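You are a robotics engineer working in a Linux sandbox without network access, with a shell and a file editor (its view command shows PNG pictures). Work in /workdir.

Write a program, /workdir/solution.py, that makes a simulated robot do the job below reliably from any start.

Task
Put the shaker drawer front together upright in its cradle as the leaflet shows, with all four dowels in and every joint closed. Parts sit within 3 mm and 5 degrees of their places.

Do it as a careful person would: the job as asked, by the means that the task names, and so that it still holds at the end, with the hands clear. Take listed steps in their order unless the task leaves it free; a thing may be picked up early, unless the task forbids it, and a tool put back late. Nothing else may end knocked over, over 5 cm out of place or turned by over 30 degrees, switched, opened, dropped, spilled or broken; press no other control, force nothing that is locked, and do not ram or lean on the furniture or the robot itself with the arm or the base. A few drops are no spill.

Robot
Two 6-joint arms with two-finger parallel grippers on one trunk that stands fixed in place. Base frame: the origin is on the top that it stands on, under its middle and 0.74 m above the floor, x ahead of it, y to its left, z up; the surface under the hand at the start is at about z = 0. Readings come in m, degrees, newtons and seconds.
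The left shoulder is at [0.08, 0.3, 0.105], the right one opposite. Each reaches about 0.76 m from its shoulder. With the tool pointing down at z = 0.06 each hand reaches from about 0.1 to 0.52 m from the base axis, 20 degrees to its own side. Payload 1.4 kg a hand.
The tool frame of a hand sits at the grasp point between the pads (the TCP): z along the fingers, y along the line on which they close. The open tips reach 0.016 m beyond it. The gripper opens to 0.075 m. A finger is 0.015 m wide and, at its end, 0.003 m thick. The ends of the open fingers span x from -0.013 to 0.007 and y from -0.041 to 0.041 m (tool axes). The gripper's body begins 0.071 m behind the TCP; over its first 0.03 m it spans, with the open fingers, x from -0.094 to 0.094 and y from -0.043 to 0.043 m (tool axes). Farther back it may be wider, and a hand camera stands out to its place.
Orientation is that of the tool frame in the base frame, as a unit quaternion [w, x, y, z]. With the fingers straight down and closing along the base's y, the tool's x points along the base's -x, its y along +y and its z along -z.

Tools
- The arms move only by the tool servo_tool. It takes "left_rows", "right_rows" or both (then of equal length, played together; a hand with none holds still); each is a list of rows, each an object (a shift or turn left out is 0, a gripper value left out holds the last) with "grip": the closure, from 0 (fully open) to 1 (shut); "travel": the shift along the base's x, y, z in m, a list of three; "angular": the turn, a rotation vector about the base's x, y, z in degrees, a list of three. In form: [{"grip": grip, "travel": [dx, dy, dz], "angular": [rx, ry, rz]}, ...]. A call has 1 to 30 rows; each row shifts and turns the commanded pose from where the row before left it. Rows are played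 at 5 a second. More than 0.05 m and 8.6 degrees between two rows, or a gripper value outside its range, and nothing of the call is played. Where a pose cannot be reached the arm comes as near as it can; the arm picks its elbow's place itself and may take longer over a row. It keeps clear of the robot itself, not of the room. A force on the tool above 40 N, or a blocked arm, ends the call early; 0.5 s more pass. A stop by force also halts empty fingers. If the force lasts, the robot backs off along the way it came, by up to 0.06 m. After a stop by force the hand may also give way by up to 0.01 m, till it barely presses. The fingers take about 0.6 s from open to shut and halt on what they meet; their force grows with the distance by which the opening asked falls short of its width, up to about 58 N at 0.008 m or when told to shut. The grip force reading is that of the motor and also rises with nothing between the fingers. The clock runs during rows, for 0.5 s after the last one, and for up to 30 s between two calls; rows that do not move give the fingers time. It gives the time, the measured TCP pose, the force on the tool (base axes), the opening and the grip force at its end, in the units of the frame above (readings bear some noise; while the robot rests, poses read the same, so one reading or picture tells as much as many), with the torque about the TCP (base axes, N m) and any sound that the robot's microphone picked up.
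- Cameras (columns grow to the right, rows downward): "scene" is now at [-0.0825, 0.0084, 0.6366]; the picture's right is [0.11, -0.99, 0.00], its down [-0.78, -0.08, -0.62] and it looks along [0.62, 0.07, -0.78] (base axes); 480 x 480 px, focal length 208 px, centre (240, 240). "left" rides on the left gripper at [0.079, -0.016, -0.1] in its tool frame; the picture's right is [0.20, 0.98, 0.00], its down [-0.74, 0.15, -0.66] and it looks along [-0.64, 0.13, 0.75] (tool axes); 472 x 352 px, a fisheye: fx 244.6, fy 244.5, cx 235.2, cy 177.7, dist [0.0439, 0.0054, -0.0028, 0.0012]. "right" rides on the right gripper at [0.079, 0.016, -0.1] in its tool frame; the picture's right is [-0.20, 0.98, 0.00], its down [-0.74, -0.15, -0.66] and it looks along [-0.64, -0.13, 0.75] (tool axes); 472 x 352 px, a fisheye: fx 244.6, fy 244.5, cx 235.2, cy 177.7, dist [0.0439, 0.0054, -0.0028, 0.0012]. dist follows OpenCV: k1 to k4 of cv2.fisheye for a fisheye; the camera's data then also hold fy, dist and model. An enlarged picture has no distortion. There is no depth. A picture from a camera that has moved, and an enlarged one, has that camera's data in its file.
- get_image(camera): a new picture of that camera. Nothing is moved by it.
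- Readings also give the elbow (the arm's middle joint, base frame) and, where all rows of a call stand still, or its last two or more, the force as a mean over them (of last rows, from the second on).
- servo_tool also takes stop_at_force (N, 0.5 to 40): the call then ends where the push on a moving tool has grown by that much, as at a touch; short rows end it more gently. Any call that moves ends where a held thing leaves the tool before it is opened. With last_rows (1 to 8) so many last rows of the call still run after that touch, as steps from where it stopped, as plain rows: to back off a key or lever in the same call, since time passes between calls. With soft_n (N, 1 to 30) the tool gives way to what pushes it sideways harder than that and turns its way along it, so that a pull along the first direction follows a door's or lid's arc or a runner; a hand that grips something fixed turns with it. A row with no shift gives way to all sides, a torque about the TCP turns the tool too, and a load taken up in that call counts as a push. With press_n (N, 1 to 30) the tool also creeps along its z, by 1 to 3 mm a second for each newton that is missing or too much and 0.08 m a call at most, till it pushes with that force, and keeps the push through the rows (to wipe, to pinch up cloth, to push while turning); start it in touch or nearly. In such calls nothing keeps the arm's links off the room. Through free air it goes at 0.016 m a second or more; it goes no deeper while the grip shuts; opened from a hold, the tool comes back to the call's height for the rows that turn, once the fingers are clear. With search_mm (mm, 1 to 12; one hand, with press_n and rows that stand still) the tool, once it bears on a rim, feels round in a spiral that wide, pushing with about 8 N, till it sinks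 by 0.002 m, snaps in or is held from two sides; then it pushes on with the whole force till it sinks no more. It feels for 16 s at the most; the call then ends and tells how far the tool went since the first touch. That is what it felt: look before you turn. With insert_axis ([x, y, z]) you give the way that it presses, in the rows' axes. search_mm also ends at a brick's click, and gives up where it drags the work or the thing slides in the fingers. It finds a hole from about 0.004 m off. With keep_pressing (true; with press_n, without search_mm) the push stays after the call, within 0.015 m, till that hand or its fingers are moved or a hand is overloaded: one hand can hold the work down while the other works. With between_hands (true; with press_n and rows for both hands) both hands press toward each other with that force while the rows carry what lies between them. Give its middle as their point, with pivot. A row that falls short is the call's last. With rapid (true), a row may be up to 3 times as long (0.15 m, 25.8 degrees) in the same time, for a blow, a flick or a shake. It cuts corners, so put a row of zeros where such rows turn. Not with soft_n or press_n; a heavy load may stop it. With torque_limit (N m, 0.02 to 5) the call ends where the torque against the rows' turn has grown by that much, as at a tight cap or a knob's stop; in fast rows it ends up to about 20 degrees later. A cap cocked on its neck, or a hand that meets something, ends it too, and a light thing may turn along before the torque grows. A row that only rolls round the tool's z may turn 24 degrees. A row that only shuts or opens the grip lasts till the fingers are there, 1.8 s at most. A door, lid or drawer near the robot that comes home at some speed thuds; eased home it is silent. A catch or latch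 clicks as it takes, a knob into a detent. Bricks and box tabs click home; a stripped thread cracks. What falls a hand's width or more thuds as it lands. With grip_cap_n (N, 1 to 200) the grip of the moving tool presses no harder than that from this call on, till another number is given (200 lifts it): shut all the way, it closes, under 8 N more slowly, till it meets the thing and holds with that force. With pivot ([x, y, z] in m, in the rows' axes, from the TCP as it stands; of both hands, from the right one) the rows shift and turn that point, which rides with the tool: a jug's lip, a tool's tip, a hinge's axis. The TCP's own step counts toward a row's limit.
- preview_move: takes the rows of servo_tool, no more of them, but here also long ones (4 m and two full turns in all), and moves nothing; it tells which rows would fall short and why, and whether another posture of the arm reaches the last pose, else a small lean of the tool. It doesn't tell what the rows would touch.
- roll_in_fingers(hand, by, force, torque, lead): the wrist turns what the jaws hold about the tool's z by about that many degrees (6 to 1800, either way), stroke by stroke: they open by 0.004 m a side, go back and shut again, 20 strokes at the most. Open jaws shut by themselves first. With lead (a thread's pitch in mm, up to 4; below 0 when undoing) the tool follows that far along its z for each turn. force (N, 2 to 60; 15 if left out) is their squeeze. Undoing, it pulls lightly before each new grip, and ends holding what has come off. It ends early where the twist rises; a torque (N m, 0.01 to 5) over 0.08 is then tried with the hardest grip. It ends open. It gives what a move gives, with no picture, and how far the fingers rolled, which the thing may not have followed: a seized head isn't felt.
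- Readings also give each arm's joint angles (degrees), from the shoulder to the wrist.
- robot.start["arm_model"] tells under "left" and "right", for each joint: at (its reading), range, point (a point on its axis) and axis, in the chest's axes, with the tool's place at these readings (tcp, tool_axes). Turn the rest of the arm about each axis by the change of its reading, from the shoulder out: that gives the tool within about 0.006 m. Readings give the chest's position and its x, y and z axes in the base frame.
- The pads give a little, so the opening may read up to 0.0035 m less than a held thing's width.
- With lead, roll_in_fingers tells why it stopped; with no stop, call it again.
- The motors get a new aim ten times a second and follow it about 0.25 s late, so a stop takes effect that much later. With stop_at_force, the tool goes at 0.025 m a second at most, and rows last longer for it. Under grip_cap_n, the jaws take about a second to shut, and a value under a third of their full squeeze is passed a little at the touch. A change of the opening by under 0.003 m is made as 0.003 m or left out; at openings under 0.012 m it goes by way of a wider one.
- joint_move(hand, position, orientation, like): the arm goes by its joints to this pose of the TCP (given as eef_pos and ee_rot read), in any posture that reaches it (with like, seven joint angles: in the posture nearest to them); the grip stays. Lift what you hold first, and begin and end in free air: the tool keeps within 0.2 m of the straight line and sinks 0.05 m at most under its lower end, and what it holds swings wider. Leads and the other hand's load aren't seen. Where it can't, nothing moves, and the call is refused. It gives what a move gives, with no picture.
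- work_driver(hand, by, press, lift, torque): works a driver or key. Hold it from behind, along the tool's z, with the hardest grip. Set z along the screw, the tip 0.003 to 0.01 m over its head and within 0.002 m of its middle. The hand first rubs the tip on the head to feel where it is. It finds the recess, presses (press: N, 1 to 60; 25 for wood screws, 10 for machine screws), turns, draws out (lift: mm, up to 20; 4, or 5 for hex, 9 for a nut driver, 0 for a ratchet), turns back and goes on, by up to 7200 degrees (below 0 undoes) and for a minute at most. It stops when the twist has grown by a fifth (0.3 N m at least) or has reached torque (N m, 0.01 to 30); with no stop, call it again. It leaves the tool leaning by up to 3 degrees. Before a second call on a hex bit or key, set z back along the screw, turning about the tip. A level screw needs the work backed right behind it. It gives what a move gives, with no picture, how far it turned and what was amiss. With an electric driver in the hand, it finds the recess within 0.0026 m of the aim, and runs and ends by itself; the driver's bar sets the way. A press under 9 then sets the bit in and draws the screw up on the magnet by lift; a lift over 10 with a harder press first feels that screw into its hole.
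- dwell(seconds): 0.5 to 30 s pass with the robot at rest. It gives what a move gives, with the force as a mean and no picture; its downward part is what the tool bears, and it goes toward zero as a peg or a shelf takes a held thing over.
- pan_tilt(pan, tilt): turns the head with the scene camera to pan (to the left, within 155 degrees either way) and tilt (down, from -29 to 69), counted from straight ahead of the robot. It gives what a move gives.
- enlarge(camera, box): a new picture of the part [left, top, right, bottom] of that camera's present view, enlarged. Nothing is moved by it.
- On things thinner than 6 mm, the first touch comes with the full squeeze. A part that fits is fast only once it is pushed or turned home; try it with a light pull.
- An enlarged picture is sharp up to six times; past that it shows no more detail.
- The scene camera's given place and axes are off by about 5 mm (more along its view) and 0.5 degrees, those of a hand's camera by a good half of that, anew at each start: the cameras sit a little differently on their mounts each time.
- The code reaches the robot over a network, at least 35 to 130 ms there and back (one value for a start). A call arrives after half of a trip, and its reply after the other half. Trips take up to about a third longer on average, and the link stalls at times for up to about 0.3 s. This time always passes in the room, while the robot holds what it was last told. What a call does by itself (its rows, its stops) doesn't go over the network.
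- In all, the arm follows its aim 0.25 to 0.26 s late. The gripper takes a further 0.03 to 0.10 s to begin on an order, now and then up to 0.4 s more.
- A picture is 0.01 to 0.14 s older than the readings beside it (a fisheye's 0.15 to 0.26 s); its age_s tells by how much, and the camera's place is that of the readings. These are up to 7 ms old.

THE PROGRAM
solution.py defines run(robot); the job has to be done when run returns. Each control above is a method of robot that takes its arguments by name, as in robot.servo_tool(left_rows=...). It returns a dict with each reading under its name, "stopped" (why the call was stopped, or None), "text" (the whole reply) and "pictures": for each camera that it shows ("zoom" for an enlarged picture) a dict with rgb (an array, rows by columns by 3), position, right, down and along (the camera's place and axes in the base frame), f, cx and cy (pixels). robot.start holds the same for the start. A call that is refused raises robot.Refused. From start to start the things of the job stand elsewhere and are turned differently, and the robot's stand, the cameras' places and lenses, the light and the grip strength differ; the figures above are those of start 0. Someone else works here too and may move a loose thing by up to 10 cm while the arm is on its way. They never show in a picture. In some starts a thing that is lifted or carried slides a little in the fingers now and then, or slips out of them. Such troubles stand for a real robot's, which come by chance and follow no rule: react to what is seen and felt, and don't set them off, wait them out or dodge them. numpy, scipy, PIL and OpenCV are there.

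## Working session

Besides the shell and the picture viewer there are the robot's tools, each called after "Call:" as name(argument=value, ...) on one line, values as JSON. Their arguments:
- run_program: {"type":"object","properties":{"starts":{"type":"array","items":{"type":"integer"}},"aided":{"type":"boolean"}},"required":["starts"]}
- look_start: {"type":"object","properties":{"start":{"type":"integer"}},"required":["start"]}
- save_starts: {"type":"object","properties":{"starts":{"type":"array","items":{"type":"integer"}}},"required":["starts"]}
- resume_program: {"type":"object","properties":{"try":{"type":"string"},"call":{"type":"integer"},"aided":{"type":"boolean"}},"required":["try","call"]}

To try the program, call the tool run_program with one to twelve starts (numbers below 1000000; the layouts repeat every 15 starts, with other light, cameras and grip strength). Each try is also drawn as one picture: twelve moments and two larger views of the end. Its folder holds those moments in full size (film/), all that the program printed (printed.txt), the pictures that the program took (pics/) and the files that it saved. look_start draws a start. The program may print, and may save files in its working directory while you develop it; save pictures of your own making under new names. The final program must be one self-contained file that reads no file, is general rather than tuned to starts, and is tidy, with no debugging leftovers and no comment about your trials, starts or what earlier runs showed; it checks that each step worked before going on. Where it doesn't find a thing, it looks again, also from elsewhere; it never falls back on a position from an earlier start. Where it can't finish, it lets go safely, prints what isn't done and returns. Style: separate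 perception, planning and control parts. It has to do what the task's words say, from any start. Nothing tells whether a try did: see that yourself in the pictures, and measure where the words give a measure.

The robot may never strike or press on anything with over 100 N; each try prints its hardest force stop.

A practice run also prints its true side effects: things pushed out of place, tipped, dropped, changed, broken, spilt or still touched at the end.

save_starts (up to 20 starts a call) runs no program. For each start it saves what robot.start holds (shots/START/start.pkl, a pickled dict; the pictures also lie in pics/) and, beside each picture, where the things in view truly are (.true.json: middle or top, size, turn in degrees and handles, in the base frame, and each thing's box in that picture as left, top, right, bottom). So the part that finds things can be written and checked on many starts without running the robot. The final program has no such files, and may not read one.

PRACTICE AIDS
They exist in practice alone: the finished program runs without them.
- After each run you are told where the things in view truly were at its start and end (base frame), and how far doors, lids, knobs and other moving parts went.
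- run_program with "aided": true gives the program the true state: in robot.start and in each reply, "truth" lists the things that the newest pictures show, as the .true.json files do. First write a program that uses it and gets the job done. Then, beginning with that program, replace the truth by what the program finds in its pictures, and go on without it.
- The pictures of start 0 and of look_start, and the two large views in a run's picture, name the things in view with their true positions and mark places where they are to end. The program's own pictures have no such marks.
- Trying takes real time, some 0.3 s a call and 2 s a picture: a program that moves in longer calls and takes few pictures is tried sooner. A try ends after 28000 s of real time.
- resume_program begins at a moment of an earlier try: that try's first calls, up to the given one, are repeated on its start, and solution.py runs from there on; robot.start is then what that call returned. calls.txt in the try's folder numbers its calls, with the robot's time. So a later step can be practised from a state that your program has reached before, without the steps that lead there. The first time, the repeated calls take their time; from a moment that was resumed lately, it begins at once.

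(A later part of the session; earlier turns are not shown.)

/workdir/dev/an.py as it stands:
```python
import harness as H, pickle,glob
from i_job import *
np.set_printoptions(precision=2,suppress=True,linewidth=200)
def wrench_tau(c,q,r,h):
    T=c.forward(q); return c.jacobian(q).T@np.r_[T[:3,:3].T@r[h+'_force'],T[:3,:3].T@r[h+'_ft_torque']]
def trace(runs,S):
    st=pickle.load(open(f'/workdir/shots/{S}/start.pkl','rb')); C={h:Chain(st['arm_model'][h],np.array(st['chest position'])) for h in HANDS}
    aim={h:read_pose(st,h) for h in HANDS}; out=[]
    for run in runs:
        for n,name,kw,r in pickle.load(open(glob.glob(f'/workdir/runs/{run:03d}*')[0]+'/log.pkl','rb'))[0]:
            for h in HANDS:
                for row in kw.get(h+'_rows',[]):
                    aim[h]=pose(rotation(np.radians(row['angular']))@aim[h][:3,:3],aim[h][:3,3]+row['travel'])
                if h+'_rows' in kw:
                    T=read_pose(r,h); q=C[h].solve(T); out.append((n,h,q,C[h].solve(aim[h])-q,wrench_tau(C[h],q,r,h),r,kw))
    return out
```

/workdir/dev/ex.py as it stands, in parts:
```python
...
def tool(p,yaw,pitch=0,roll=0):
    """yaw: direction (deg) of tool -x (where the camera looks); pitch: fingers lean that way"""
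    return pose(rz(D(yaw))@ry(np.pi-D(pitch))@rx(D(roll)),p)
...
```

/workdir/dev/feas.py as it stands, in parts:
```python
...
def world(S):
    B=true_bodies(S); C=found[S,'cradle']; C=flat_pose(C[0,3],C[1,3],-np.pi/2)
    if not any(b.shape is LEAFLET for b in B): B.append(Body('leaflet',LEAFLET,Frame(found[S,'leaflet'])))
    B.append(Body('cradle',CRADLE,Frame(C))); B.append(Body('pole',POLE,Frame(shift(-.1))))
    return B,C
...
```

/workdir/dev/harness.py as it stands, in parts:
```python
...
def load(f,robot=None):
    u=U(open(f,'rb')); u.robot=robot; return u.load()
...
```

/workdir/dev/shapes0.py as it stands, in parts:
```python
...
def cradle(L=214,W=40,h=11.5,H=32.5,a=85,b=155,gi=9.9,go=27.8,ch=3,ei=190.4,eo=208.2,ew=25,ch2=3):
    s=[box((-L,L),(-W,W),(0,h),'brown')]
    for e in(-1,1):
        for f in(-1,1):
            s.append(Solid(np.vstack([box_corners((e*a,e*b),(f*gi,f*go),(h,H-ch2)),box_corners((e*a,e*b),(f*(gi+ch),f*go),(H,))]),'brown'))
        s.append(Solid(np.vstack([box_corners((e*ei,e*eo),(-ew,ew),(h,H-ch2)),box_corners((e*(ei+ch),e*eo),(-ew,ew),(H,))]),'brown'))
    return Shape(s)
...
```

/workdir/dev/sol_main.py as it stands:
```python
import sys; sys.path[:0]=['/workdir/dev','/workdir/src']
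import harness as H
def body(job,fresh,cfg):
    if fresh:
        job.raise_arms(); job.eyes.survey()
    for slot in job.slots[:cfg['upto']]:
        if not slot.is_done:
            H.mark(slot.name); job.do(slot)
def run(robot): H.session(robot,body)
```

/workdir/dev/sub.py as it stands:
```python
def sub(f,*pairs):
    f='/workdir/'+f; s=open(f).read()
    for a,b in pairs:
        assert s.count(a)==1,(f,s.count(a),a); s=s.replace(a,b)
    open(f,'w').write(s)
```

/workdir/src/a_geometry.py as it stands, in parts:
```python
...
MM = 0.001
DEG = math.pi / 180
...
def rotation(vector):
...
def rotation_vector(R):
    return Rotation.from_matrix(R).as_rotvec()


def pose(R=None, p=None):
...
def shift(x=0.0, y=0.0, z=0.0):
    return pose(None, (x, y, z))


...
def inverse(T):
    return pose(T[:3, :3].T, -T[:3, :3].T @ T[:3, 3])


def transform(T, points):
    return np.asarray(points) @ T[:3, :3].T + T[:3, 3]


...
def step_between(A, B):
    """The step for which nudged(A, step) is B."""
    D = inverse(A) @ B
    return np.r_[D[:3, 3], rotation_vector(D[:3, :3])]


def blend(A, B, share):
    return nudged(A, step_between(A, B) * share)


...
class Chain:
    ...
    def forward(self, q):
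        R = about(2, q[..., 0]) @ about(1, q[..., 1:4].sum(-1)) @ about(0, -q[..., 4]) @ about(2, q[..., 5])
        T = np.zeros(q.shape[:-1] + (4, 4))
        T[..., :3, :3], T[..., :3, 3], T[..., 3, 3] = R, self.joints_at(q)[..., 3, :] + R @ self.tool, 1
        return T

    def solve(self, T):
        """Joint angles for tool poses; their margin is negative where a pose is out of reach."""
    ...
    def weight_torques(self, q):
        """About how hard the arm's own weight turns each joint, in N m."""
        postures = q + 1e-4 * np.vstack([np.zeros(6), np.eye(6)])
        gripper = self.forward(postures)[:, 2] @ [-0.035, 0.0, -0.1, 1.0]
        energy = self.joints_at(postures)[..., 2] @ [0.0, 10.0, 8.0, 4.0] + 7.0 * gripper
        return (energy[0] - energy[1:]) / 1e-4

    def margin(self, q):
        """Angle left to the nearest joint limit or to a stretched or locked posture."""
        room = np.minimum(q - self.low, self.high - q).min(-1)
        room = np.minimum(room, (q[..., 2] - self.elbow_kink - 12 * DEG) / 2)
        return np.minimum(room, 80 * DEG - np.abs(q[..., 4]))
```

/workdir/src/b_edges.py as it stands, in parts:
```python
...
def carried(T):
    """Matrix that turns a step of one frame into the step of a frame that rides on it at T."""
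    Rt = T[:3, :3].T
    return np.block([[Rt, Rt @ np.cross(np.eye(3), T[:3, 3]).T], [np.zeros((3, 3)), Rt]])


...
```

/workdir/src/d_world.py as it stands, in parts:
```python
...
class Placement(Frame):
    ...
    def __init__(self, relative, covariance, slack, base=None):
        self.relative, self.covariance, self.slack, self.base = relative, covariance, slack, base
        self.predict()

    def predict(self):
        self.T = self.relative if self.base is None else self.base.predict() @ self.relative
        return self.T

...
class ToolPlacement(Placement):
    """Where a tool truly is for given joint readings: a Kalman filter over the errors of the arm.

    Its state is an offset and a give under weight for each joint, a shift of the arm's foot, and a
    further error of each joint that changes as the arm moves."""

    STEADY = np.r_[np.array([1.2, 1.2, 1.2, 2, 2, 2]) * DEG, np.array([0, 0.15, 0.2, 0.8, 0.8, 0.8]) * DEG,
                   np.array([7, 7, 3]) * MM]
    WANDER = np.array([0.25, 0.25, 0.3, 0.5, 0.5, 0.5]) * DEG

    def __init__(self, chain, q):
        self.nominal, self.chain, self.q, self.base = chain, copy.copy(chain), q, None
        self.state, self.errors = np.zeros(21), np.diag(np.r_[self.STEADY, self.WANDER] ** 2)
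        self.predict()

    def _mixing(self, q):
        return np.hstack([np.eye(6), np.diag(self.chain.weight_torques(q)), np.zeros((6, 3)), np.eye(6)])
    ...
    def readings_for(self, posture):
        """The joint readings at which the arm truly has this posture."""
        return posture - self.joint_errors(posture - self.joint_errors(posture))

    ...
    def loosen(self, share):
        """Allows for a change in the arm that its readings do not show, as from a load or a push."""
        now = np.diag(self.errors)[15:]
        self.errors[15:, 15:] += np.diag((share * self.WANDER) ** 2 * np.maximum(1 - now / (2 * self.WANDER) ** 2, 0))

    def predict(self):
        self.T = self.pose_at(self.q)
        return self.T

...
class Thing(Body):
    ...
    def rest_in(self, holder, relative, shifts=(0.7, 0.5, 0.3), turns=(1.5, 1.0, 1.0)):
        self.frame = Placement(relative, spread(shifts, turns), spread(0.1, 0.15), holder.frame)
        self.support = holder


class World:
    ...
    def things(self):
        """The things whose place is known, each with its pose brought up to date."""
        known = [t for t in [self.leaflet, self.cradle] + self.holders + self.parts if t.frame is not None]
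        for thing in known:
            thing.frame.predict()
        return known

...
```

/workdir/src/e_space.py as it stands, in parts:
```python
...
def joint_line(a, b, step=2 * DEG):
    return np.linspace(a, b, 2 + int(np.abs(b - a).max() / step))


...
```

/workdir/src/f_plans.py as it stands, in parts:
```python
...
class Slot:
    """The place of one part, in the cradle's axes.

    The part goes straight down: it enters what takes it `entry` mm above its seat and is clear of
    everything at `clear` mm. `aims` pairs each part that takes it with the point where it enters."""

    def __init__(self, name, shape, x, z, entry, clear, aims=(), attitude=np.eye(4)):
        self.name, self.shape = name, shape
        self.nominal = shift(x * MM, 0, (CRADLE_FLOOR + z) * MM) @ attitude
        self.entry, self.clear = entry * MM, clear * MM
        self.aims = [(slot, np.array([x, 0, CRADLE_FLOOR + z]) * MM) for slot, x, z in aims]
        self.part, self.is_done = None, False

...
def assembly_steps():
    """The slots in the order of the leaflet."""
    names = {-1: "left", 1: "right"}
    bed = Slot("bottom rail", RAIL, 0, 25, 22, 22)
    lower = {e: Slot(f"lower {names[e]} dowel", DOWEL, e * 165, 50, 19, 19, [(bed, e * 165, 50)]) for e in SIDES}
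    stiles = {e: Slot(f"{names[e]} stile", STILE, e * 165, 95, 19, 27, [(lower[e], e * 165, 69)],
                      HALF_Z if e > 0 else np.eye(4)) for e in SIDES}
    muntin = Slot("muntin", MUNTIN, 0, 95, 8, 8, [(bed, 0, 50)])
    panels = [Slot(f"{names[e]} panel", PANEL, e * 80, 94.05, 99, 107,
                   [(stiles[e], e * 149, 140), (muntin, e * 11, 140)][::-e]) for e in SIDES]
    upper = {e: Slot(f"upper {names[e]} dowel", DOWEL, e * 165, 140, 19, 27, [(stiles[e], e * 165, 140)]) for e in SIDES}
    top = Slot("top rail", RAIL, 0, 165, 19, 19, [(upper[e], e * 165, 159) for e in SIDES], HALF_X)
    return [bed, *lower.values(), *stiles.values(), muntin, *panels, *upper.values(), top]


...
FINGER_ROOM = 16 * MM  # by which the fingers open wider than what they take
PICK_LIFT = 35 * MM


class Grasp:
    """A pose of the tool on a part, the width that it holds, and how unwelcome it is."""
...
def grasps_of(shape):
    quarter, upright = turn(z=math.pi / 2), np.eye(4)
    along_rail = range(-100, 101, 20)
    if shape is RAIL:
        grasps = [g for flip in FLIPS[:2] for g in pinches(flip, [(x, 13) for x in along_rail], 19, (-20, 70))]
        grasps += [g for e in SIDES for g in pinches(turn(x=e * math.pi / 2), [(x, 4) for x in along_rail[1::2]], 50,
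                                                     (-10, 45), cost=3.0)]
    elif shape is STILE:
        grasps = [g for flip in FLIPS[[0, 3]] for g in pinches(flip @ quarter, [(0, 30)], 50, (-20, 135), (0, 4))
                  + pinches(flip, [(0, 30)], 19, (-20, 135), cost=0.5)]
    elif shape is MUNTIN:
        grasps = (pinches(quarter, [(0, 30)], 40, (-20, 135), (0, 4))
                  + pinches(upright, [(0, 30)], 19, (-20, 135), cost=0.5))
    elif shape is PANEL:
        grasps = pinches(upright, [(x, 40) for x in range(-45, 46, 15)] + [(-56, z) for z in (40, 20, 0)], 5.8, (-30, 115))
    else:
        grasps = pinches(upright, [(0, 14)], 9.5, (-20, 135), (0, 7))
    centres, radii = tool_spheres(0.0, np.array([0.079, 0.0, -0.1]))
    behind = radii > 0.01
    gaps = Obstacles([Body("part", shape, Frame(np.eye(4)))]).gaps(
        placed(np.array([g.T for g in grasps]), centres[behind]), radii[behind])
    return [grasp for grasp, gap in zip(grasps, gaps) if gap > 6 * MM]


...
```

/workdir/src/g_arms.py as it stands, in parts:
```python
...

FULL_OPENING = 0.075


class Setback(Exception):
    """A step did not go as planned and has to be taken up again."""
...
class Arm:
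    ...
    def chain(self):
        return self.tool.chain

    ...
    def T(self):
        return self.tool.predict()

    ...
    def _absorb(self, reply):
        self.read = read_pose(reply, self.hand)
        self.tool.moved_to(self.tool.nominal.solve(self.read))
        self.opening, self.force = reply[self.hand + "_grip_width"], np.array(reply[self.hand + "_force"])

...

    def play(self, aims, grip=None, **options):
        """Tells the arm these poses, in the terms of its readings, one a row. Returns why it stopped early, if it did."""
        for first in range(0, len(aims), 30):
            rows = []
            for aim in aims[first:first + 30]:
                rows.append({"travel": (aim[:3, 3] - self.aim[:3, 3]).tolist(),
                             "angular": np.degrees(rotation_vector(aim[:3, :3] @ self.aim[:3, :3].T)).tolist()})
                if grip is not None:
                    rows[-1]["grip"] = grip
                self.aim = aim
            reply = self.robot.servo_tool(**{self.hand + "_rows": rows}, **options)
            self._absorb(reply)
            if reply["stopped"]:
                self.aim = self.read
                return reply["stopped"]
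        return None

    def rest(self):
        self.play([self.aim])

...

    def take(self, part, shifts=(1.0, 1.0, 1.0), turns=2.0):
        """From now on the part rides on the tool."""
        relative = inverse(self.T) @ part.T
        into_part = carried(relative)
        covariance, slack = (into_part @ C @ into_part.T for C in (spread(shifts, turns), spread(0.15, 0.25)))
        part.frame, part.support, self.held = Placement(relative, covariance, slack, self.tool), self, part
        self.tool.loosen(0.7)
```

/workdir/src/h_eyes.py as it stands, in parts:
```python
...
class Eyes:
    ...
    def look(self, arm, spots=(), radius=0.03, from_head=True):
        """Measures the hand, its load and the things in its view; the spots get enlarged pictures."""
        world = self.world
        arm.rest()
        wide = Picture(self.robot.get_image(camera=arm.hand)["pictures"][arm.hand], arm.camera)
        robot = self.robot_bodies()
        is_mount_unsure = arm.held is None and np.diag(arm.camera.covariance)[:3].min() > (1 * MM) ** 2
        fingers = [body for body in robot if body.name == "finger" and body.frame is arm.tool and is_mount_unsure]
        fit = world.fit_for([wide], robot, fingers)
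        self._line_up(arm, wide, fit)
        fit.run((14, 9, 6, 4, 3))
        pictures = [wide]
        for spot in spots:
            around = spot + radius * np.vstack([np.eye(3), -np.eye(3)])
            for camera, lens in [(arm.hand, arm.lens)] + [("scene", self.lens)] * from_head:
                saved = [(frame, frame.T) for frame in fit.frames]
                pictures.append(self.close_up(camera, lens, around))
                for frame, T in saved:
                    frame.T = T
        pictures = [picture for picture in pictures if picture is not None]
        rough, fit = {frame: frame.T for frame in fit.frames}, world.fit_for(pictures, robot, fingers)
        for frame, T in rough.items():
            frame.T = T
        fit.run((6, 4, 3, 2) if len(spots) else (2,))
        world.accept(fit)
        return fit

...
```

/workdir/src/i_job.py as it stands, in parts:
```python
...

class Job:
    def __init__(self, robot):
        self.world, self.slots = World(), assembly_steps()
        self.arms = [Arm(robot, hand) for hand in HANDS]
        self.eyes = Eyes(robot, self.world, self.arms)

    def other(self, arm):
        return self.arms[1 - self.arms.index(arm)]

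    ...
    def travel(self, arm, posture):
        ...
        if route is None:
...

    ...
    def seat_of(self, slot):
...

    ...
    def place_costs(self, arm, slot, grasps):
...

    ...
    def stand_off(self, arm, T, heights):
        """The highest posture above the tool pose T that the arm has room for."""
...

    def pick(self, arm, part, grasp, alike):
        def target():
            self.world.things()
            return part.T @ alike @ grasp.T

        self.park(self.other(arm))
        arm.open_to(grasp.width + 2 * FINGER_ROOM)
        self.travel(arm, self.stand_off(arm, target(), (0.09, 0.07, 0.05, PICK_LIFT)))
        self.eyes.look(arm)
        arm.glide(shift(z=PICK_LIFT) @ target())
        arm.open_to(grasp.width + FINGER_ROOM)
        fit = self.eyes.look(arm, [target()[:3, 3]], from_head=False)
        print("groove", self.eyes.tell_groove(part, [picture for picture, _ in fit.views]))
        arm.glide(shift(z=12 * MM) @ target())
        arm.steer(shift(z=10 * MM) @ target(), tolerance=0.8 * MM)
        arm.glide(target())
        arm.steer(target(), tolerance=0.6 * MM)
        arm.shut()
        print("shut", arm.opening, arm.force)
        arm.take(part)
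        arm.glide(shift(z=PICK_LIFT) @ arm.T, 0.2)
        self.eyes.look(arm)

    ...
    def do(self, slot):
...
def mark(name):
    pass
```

View /workdir/runs/016_start0/fits/0296.jpg

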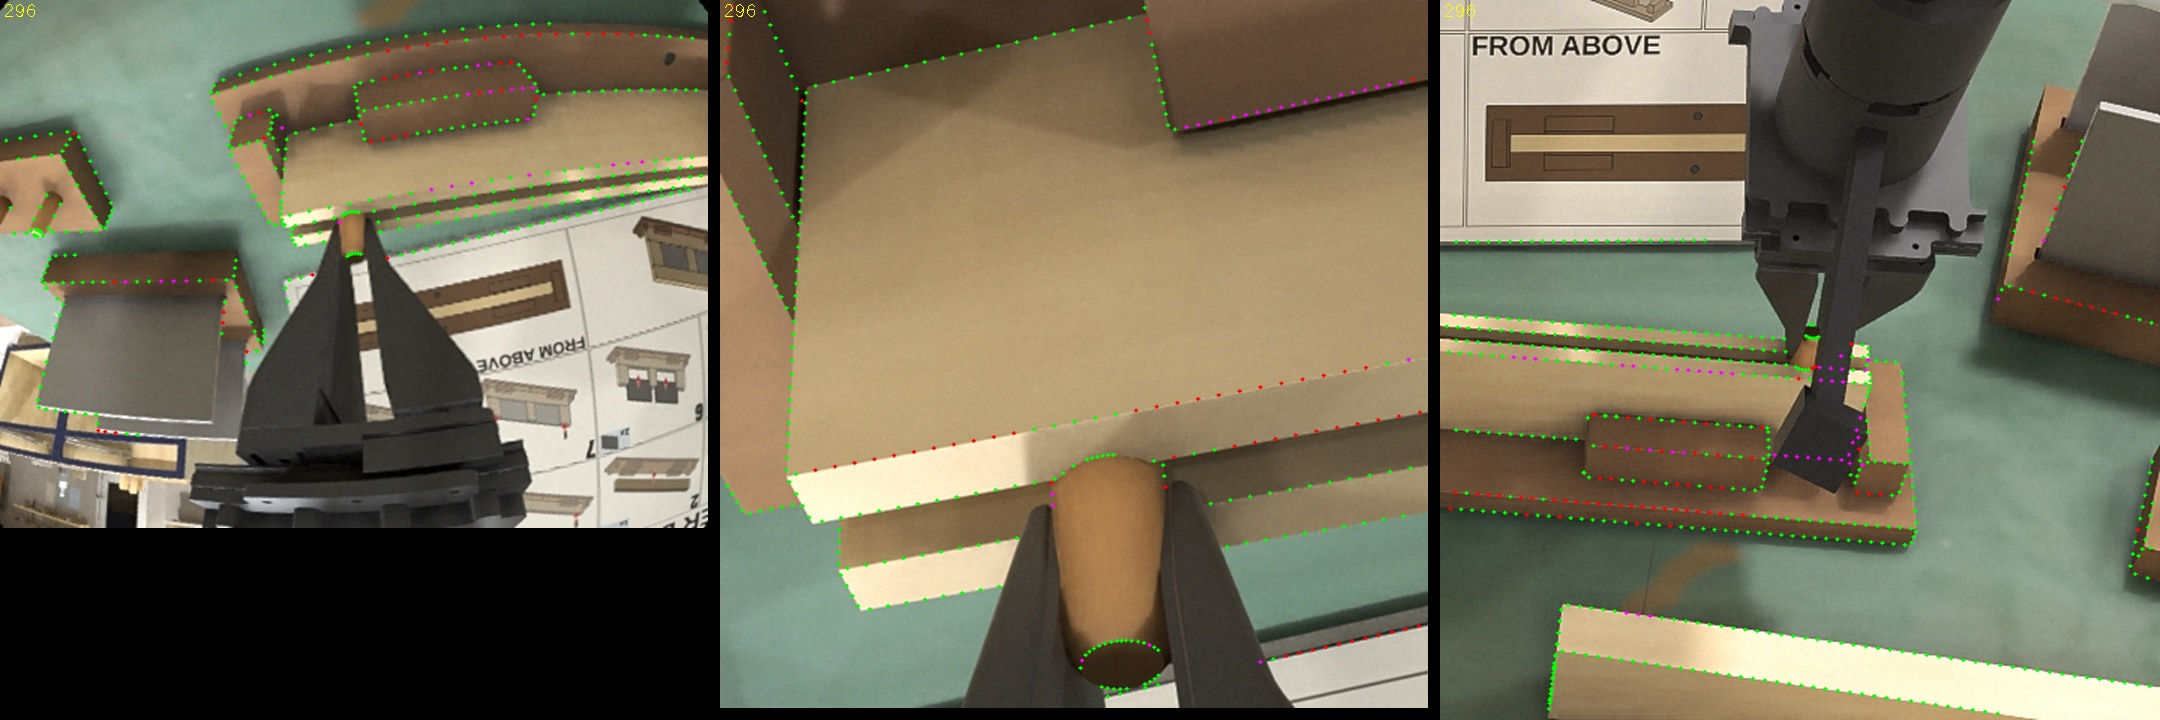

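```bash
cd /workdir && head -12 runs/016_start0/printed.txt; cd dev; python - <<'EOF'
from an import *
for f in ('013_start0/state_261','016_start0/state_296'):
    j=H.load(f'/workdir/runs/{f}.pkl'); a=j.arms[1]; j.world.things()
    print(inverse(a.held.frame.relative)[:3,3]*1000, a.T[:3,3]*1000, a.opening, a.camera.relative[:3,3]*1000, np.sqrt(np.diag(a.camera.covariance))*1000)
EOF
```

```text
start tip [-0.2  0.4 21.8] lean [-0.2 -0. ] F [-1.   0.3 -1.3] lead [ 0.   0.  -0.3  0.2  0.2  0.4]
down tip [-0.2  1.2 18.5] lean [-0.3 -0.1] F [1.2 0.1 0.5] lead [-0.1  0.1 -0.   0.   0.2  0.3]
down tip [-0.7  0.8 14.2] lean [-0.3 -0.1] F [2.  1.2 2.2] lead [-0.1  0.2 -0.1 -0.1  0.2  0.3]
down tip [-0.1  1.  12.2] lean [-0.7 -0.5] F [-0.1  0.4  0.5] lead [ 0.   0.7 -0.  -0.1  0.1  0.3]
  [268] fit tool 0.5mm 0.11° | lea:0.98/93 cra:0.94/184 pan:0.95/20 dow:0.97/34 rai:0.93/200 pan:0.89/18 dow:0.82/10 dow*:0.78/59 rai:0.95/80
look tip [ 0.1  0.5 12.4] lean [-0.7 -0.4] F [1.  0.6 1.7] lead [ 0.   0.7 -0.  -0.1  0.1  0.3]
F4 tip [-1.4  0.5  8. ] lean [0.2 0.1] F [-0.1 -1.7  0.9] lead [-0.1  0.8  0.1  1.4  0.1 -0.1]
F4 tip [-1.   0.1  7.9] lean [0.  0.1] F [1.4 1.2 4.3] lead [-0.1  1.   0.9  0.5  0.1  0. ]
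F8 tip [-1.2  0.1  7.2] lean [0.3 0.1] F [0.1 1.  7. ] lead [-0.   1.8  1.9  1.1  0.2  0.1]
F8 tip [-1.2  0.2  7.2] lean [0.3 0.1] F [1.2 1.2 7.6] lead [-0.   1.8  2.   1.   0.2  0. ]
F12 tip [-1.7  0.   6.4] lean [0.1 0. ] F [-0.3  1.6 12.1] lead [-0.   3.1  2.3  2.2  0.4  0.1]
F12 tip [-1.7  0.   6.4] lean [0.1 0. ] F [ 0.   1.  12.5] lead [-0.   3.1  2.4  2.   0.4  0.1]
[-0.1  -0.93 13.93] [ 373.75 -106.08   97.39] 0.0081 [  77.71   15.47 -101.46] [0.21 0.18 0.23 1.03 1.56 1.44]
[-0.03 -0.7  13.67] [ 374.06 -106.71   74.61] 0.0081 [  77.64   15.45 -101.28] [0.16 0.13 0.19 0.86 1.2  1.14]
```

```bash
cd /workdir && mkdir -p bak/b2 && cp src/*.py bak/b2/ && cp dev/sol_main.py solution.py && cat > dev/t.py <<'EOF'
from sub import sub
sub('src/a_geometry.py',('''    def margin(self, q):''','''    def push_torques(self, q, force):
        """How hard an upward force on the tool turns each joint, in N m."""
        heights = self.forward(q[..., None, :] + 1e-4 * np.vstack([np.zeros(6), np.eye(6)]))[..., 2, 3]
        return force * (heights[..., 1:] - heights[..., :1]) / 1e-4

    def margin(self, q):'''))
sub('src/d_world.py',('''    Its state is an offset and a give under weight for each joint,''','''    Its state is an offset and a give under load for each joint,'''),
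('''        self.predict()

    def _mixing(self, q):
        return np.hstack([np.eye(6), np.diag(self.chain.weight_torques(q)), np.zeros((6, 3)), np.eye(6)])
''','''        self.state[7:9], self.push = self.USUAL_GIVE, 0.0
        self.predict()

    def _mixing(self, q):
        load = self.chain.weight_torques(q) + self.chain.push_torques(q, self.push)
        return np.hstack([np.eye(6), np.diag(load), np.zeros((6, 3)), np.eye(6)])
'''),
('''    WANDER = np''','''    USUAL_GIVE = 0.07 * DEG  # of shoulder and elbow, for each N m
    WANDER = np'''))
s=open('/workdir/src/g_arms.py').read()
a=s.index('    def play('); b=s.index('    def take(')
s=s[:a]+'''    def play(self, aims, grip=None, still_rows=3):
        """Tells the arm these poses, in the terms of its readings, one a row, and lets it come to rest."""
        aims = list(aims) + [aims[-1]] * still_rows
        for first in range(0, len(aims), 30):
            rows = []
            for aim in aims[first:first + 30]:
                rows.append({"travel": (aim[:3, 3] - self.aim[:3, 3]).tolist(),
                             "angular": np.degrees(rotation_vector(aim[:3, :3] @ self.aim[:3, :3].T)).tolist()})
                if grip is not None:
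                    rows[-1]["grip"] = grip
                self.aim = aim
            reply = self.robot.servo_tool(**{self.hand + "_rows": rows})
            self._absorb(reply)
            if reply["stopped"]:
                self.aim, self.tool.push = self.read, 0.0
                raise Setback(f"the {self.hand} arm was stopped: {reply['stopped']}")

    def told(self):
        return self.tool.nominal.solve(self.aim)

    def follow(self, route, pace=1.0):
        """Runs through joint readings, evenly and with a gentle start and end."""
        nominal = self.tool.nominal
        q = np.vstack([joint_line(a, b, 1 * DEG) for a, b in zip([self.told(), *route], route)])
        poses = nominal.forward(q)
        turns = np.linalg.norm(rotation_vector(poses[:-1, :3, :3].transpose(0, 2, 1) @ poses[1:, :3, :3]), axis=1)
        shifts = np.linalg.norm(np.diff(poses[:, :3, 3], axis=0), axis=1)
        joints = np.abs(np.diff(q, axis=0)).max(1)
        lengths = np.r_[0, np.cumsum(np.maximum.reduce([shifts / 0.035, turns / (6.5 * DEG), joints / (7 * DEG)]))]
        count = math.ceil(lengths[-1] / pace) + 2
        speeds = np.minimum(np.minimum(np.arange(count), np.arange(count)[::-1]) + 1.0, 3.0)
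        stations = np.cumsum(speeds) / speeds.sum() * lengths[-1]
        self.play(nominal.forward(np.stack([np.interp(stations, lengths, joint) for joint in q.T], 1)))

    def readings_at(self, T):
        return self.tool.readings_for(self.chain.solve(T))

    def glide(self, T, pace=0.3):
        """Moves the tool along a straight line, with the command as far ahead of the joints as it is now."""
        start, lead = self.T, self.told() - self.tool.q
        count = 1 + int(np.linalg.norm(T[:3, 3] - start[:3, 3]) / (10 * MM))
        self.follow([self.readings_at(blend(start, T, k / count)) + lead for k in range(1, count + 1)], pace)

    def rise(self, height, pace=0.2):
        self.glide(shift(z=height) @ self.T, pace)

    def misses(self, T, points):
        """How far points, given in the tool's axes, are from where they are with the tool at T."""
        return transform(self.T, points) - transform(T, points)

    def steer(self, T, points=np.zeros((1, 3)), tolerance=0.3 * MM, tries=6):
        """Urges the joints through their friction until the points stand as they do with the tool at T.

        Small errors of height and lean are left alone, as undoing them would turn the friction round."""
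        for attempt in range(tries + 1):
            misses, pivot = self.misses(T, points), transform(self.T, points.mean(0))
            step, twist = -misses.mean(0), rotation_vector(T[:3, :3] @ self.T[:3, :3].T)
            step[2] *= abs(step[2]) > 1.5 * MM
            twist[:2] *= np.linalg.norm(twist[:2]) > 0.6 * DEG
            miss = np.linalg.norm(misses[:, :2], axis=1).max()
            if attempt == tries or (miss < tolerance and not step[2] and not twist[:2].any()):
                return miss
            self.glide(pose(rotation(twist), pivot + step) @ pose(None, -pivot) @ self.T)

    def bear_down(self, T, force):
        """Pushes straight down with this force, in N, on what holds the tool at T.

        Each joint is told to go as far beyond its place as its share of the push takes."""
        self.tool.loosen(abs(force - self.tool.push) / 10)
        self.tool.push = force
        q = self.readings_at(T)
        self.follow([q - self.chain.push_torques(q, force) / STIFFNESS], 0.25)

    def open_to(self, width):
        self.play([self.aim], 1 - min(width / FULL_OPENING, 1.0))

    def shut(self):
        self.play([self.aim], 1.0, 4)

'''+s[b:]
s=s.replace("FULL_OPENING = 0.075\n","FULL_OPENING = 0.075\n")
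open('/workdir/src/g_arms.py','w').write(s)
sub('src/f_plans.py',("PICK_LIFT = 35 * MM\n","PICK_LIFT = 35 * MM\nSTIFFNESS = np.array([80.0, 80.0, 80.0, 10.0, 10.0, 10.0])  # of the joints, in N m a radian\n"),
("[(0, 14)], 9.5","[(0, 15.5)], 9.5"))
sub('src/h_eyes.py',("        arm.rest()\n",""))
s=open('/workdir/src/i_job.py').read()
a=s.index("        arm.glide(shift(z=12 * MM) @ target())"); b=s.index("    def do(")
s=s[:a]+'''        arm.glide(shift(z=18 * MM) @ target())
        for height in (12, 5, 0):
            arm.steer(shift(z=height * MM) @ target(), tolerance=0.8 * MM, tries=1 if height else 3)
        arm.shut()
        print("shut", arm.opening, arm.force)
        arm.take(part)
        arm.rise(PICK_LIFT)
        self.eyes.look(arm)

    def place(self, arm, slot):
        part = arm.held
        grasp = Grasp(inverse(part.frame.relative), arm.opening)
        cost, poses = self.place_costs(arm, slot, [grasp])
        alike = inverse(self.seat_of(slot)) @ poses[0]
        part.frame.relative = part.frame.relative @ inverse(alike)
        part.frame.covariance, part.frame.slack = (carried(inverse(alike)) @ C @ carried(inverse(alike)).T
                                                   for C in (part.frame.covariance, part.frame.slack))
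        fitting = Fitting(self, arm, slot)
        self.travel(arm, self.stand_off(arm, fitting.target(slot.clear), (0.04, 0.025, 0.015, 0.008)))
        self.eyes.look(arm)
        mark("over")
        fitting.enter()
        mark("entered")
        fitting.drive_home()
        self.release(arm, slot, fitting)

    def release(self, arm, slot, fitting):
        part = arm.held
        arm.open_to(arm.opening + FINGER_ROOM)
        base = self.world.cradle
        part.rest_in(base, inverse(base.T) @ part.T)
        arm.held, part.slot, slot.part = None, slot, part
        arm.tool.loosen(0.7)
        arm.rise(0.04)
        self.eyes.look(arm, fitting.spots)
        print("left", step_between(base.T @ slot.nominal, part.T) / np.repeat([MM, DEG], 3))
        slot.is_done = True

'''+s[b:]
s=s.replace("class Job:",'''class Fitting:
    """Puts the part that an arm holds over a slot into that slot."""

    def __init__(self, job, arm, slot):
        self.job, self.arm, self.slot, self.part = job, arm, slot, arm.held
        seat = job.seat_of(slot)
        self.spots = np.array([transform(job.world.cradle.T, point) for _, point in slot.aims] or [seat[:3, 3]])
        self.tips = transform(inverse(shift(z=slot.entry) @ seat), self.spots)

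    def target(self, height):
        """The tool's pose with the part this high over its seat."""
        return shift(z=height) @ self.job.seat_of(self.slot) @ inverse(self.part.frame.relative)

    def offsets(self):
        """How far the tips of the part are from their seats, in the cradle's axes."""
        seat = self.job.seat_of(self.slot)
        return (transform(self.part.T, self.tips) - transform(seat, self.tips)) @ self.job.world.cradle.T[:3, :3]

    def height(self):
        return self.offsets()[:, 2].max()

    def look(self):
        self.job.eyes.look(self.arm, self.spots)
        self.say("look")

    def say(self, tag):
        print(tag, (self.offsets() / MM).ravel(), "lean", step_between(self.job.seat_of(self.slot), self.part.T)[3:] / DEG, "F", self.arm.force)

    def steer(self, height, tries):
        self.arm.steer(self.target(height), transform(self.part.frame.relative, self.tips), self.slot.play / 3, tries)
        self.say("steer")

    def enter(self):
        """Lowers the part until it has begun to go in; where it comes down on a rim, it is lifted and aimed anew."""
        slot, arm = self.slot, self.arm
        arm.glide(self.target(slot.clear + 10 * MM))
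        self.look()
        for attempt in range(12):
            for height in np.arange(self.height() - 4 * MM, slot.entry + 4 * MM, -4 * MM):
                self.steer(height, 1)
            for _ in range(3):
                self.steer(slot.entry + 3 * MM, 5)
                self.look()
                if np.linalg.norm(self.offsets()[:, :2], axis=1).max() < slot.play / 2:
                    break
            for _ in range(2):
                arm.rise(slot.entry - 5 * MM - self.height(), 0.05)
                self.say("down")
                if self.height() < slot.entry - 2.5 * MM:
                    return
            self.look()
            if self.height() < slot.entry - 2.5 * MM:
                return
            arm.bear_down(self.target(self.height()), 0.0)
            arm.glide(self.target(slot.entry + 10 * MM), 0.15)
        raise Setback(f"the {slot.name} does not go in")

    def drive_home(self):
        """Lowers the part along its way in, and pushes harder and harder until it is seated."""
        arm = self.arm
        while self.height() > 35 * MM:
            arm.follow([arm.readings_at(self.target(height)) for height in self.height() - np.array([8, 16, 25]) * MM], 0.1)
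            self.look()
        for force in (3.0, 10.0, 17.0, 24.0, 31.0):
            arm.bear_down(self.target(0.0), force)
            self.say(f"push {force}")
            self.look()
            if self.height() < 0.7 * MM:
                break
        arm.bear_down(self.target(self.height()), 1.0)
        self.look()


class Job:''')
open('/workdir/src/i_job.py','w').write(s)
sub('src/f_plans.py',("entry, clear, aims=(), attitude","entry, clear, play, aims=(), attitude"),
("self.entry, self.clear = entry * MM, clear * MM","self.entry, self.clear, self.play = entry * MM, clear * MM, play * MM"),
("everything at `clear` mm. `aims`","everything at `clear` mm. It finds its way in from `play` mm off. `aims`"),
("RAIL, 0, 25, 22, 22)","RAIL, 0, 25, 22, 22, 2.5)"),("50, 19, 19, [(bed","50, 19, 19, 1.5, [(bed"),("95, 19, 27, [","95, 19, 27, 1.5, ["),
("95, 8, 8, [","95, 8, 8, 1.2, ["),("99, 107,","99, 107, 0.6,"),("140, 19, 27, [","140, 19, 27, 1.5, ["),("165, 19, 19, [","165, 19, 19, 1.5, ["))
EOF
cd dev && python t.py && cd .. && echo '{"upto":6}' > dev/cfg.json
```

```text
(no output)
```

Call:
run_program(starts=[0])

```text
start 0: the program ran to its end; ended at 297 s after 195 calls; force stops 0; side effects: none; picture: runs/017_start0/film.png
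truly, at the start (base frame, m): grooved rail middle [0.222, 0.306, 0.025], turned -99.0 degrees; grooved rail middle [0.249, -0.206, 0.025], turned -94.0 degrees; middle muntin middle [0.548, 0.423, 0.064], turned -66.0 degrees; end stile middle [0.513, 0.501, 0.064], turned -66.0 degrees; inset panel middle [0.461, -0.28, 0.06], turned -105.0 degrees; wooden dowel middle [0.359, -0.264, 0.025], turned -17.0 degrees; wooden dowel middle [0.335, -0.341, 0.025], turned -17.0 degrees; end stile middle [0.582, 0.345, 0.064], turned 114.0 degrees; inset panel middle [0.542, -0.301, 0.06], turned -105.0 degrees; wooden dowel middle [0.347, -0.303, 0.025], turned -17.0 degrees; wooden dowel middle [0.323, -0.379, 0.025], turned -17.0 degrees; dowel holder middle [0.341, -0.322, 0.01], turned -107.0 degrees; panel holder middle [0.501, -0.291, 0.013], turned -105.0 degrees; stile holder middle [0.548, 0.423, 0.01], turned -66.0 degrees; leaflet middle [0.575, 0.041, 0.133], turned -84.0 degrees
truly, at the end (base frame, m): grooved rail middle [0.38, 0.06, 0.037], turned 90.0 degrees; grooved rail middle [0.249, -0.206, 0.025], turned -94.0 degrees; middle muntin middle [0.548, 0.423, 0.064], turned -66.0 degrees; end stile middle [0.513, 0.501, 0.064], turned -66.0 degrees; inset panel middle [0.461, -0.28, 0.06], turned -105.0 degrees; wooden dowel middle [0.359, -0.265, 0.025], turned -18.0 degrees; end stile middle [0.582, 0.345, 0.064], turned 114.0 degrees; inset panel middle [0.542, -0.301, 0.06], turned -105.0 degrees; wooden dowel middle [0.38, -0.105, 0.06], turned 71.0 degrees; wooden dowel middle [0.379, 0.225, 0.06], turned 1.0 degrees; leaflet middle [0.575, 0.041, 0.133], turned -84.0 degrees; dowel holder middle [0.34, -0.322, 0.01], turned -108.0 degrees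; panel holder middle [0.501, -0.291, 0.013], turned -105.0 degrees
steer [-0.9  1.5 21.7] lean [-0.2  0.  -0.2] F [0.7 1.3 0.5]
  [162] fit tool 1.2mm 0.32° | lea:0.81/66 cra:0.78/185 rai:0.23/145 rai:0.96/134 pan:0.83/11 dow*:0.74/65 dow:0.93/13
look [-2.   0.7 21.9] lean [-0.1  0.1 -0.1] F [0.7 1.3 0.5]
steer [ 0.1  0.5 23.1] lean [-0.2 -0.   0.3] F [-0.4  1.3  0.3]
  [169] fit tool 0.3mm 0.17° | lea:0.79/67 cra:0.80/177 rai:0.22/150 rai:0.96/134 pan:0.92/12 dow*:0.74/69 dow:0.93/14
look [ 0.5  0.7 23.1] lean [-0.  -0.   0.1] F [-0.4  1.3  0.3]
steer [-0.2 -0.  23.1] lean [-0.2  0.1 -0.3] F [-0.4 -1.3 -0.4]
  [173] fit tool 0.6mm 0.10° | lea:0.81/66 cra:0.77/190 rai:0.25/139 rai:0.95/134 pan:0.92/11 dow*:0.77/69 dow:0.93/13
look [ 0.4  0.3 23.1] lean [-0.1 -0.  -0.4] F [-0.4 -1.3 -0.4]
down [-0.2 -0.1 14.3] lean [ 0.  -0.1 -0.4] F [0.3 0.3 0.6]
@174 entered
push 3.0 [ 0.5 -0.2  7.6] lean [ 0.4  0.3 -0.2] F [-1.9 -0.4  4.9]
  [178] fit tool 0.7mm 0.13° | lea:0.84/56 cra:0.81/195 rai:0.35/140 rai:0.97/138 pan:0.69/12 dow*:0.93/27 dow:0.93/13
look [0.3 0.2 8.2] lean [ 0.6  0.3 -0.3] F [-1.9 -0.4  4.9]
push 10.0 [-0.3 -0.2  3.5] lean [ 0.1  0.3 -0.2] F [-0.1  0.9 10.9]
  [182] fit tool 0.8mm 0.19° | lea:0.87/51 cra:0.77/197 rai:0.26/135 rai:0.98/138 pan:0.64/13 dow*:0.82/16 dow:0.93/13
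look [0.4 0.2 3.2] lean [ 0.2  0.1 -0.2] F [-0.1  0.9 10.9]
push 17.0 [ 0.1 -1.5 -1.3] lean [-0.2 -0.1  0.1] F [ 1.  -0.2 16.9]
  [186] fit tool 1.4mm 0.17° | lea:0.88/51 cra:0.84/190 rai:0.30/133 rai:0.97/139 pan:0.69/12 dow*:0.56/15 dow:0.93/13
look [ 0.3 -0.2 -1.8] lean [-0.2 -0.2 -0.1] F [ 1.  -0.2 16.9]
  [190] fit tool 0.9mm 0.15° | lea:0.89/52 cra:0.78/199 rai:0.33/129 rai:0.96/139 pan:0.62/12 dow*:0.47/16 dow:0.93/13
look [ 0.2 -0.3 -1.8] lean [-0.1 -0.1 -0.1] F [1.4 1.  0.5]
  [195] fit tool 0.7mm 0.05° | lea:0.82/67 cra:0.75/199 pan:0.69/12 rai:0.34/163 rai:0.95/131 pan:0.92/12 dow:0.52/66 dow:0.93/13
left [ 0.6  0.2 -1.8 -0.  -0.   0.1]
@195 left stile
Traceback (most recent call last):
  File "/workdir/dev/harness.py", line 60, in session
    try: body(job,fresh,cfg)
         ~~~~^^^^^^^^^^^^^^^
  File "solution.py", line 8, in body
    H.mark(slot.name); job.do(slot)
                       ~~~~~~^^^^^^
  File "/workdir/src/i_job.py", line 202, in do
    cost, arm, part, grasp, alike = self.plan(slot)
                                    ~~~~~~~~~^^^^^^
  File "/workdir/src/i_job.py", line 138, in plan
    raise Unfinished(f"no grasp for the {slot.name}")
d_world.Unfinished: no grasp for the left stile

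@195 end
477 s real
```

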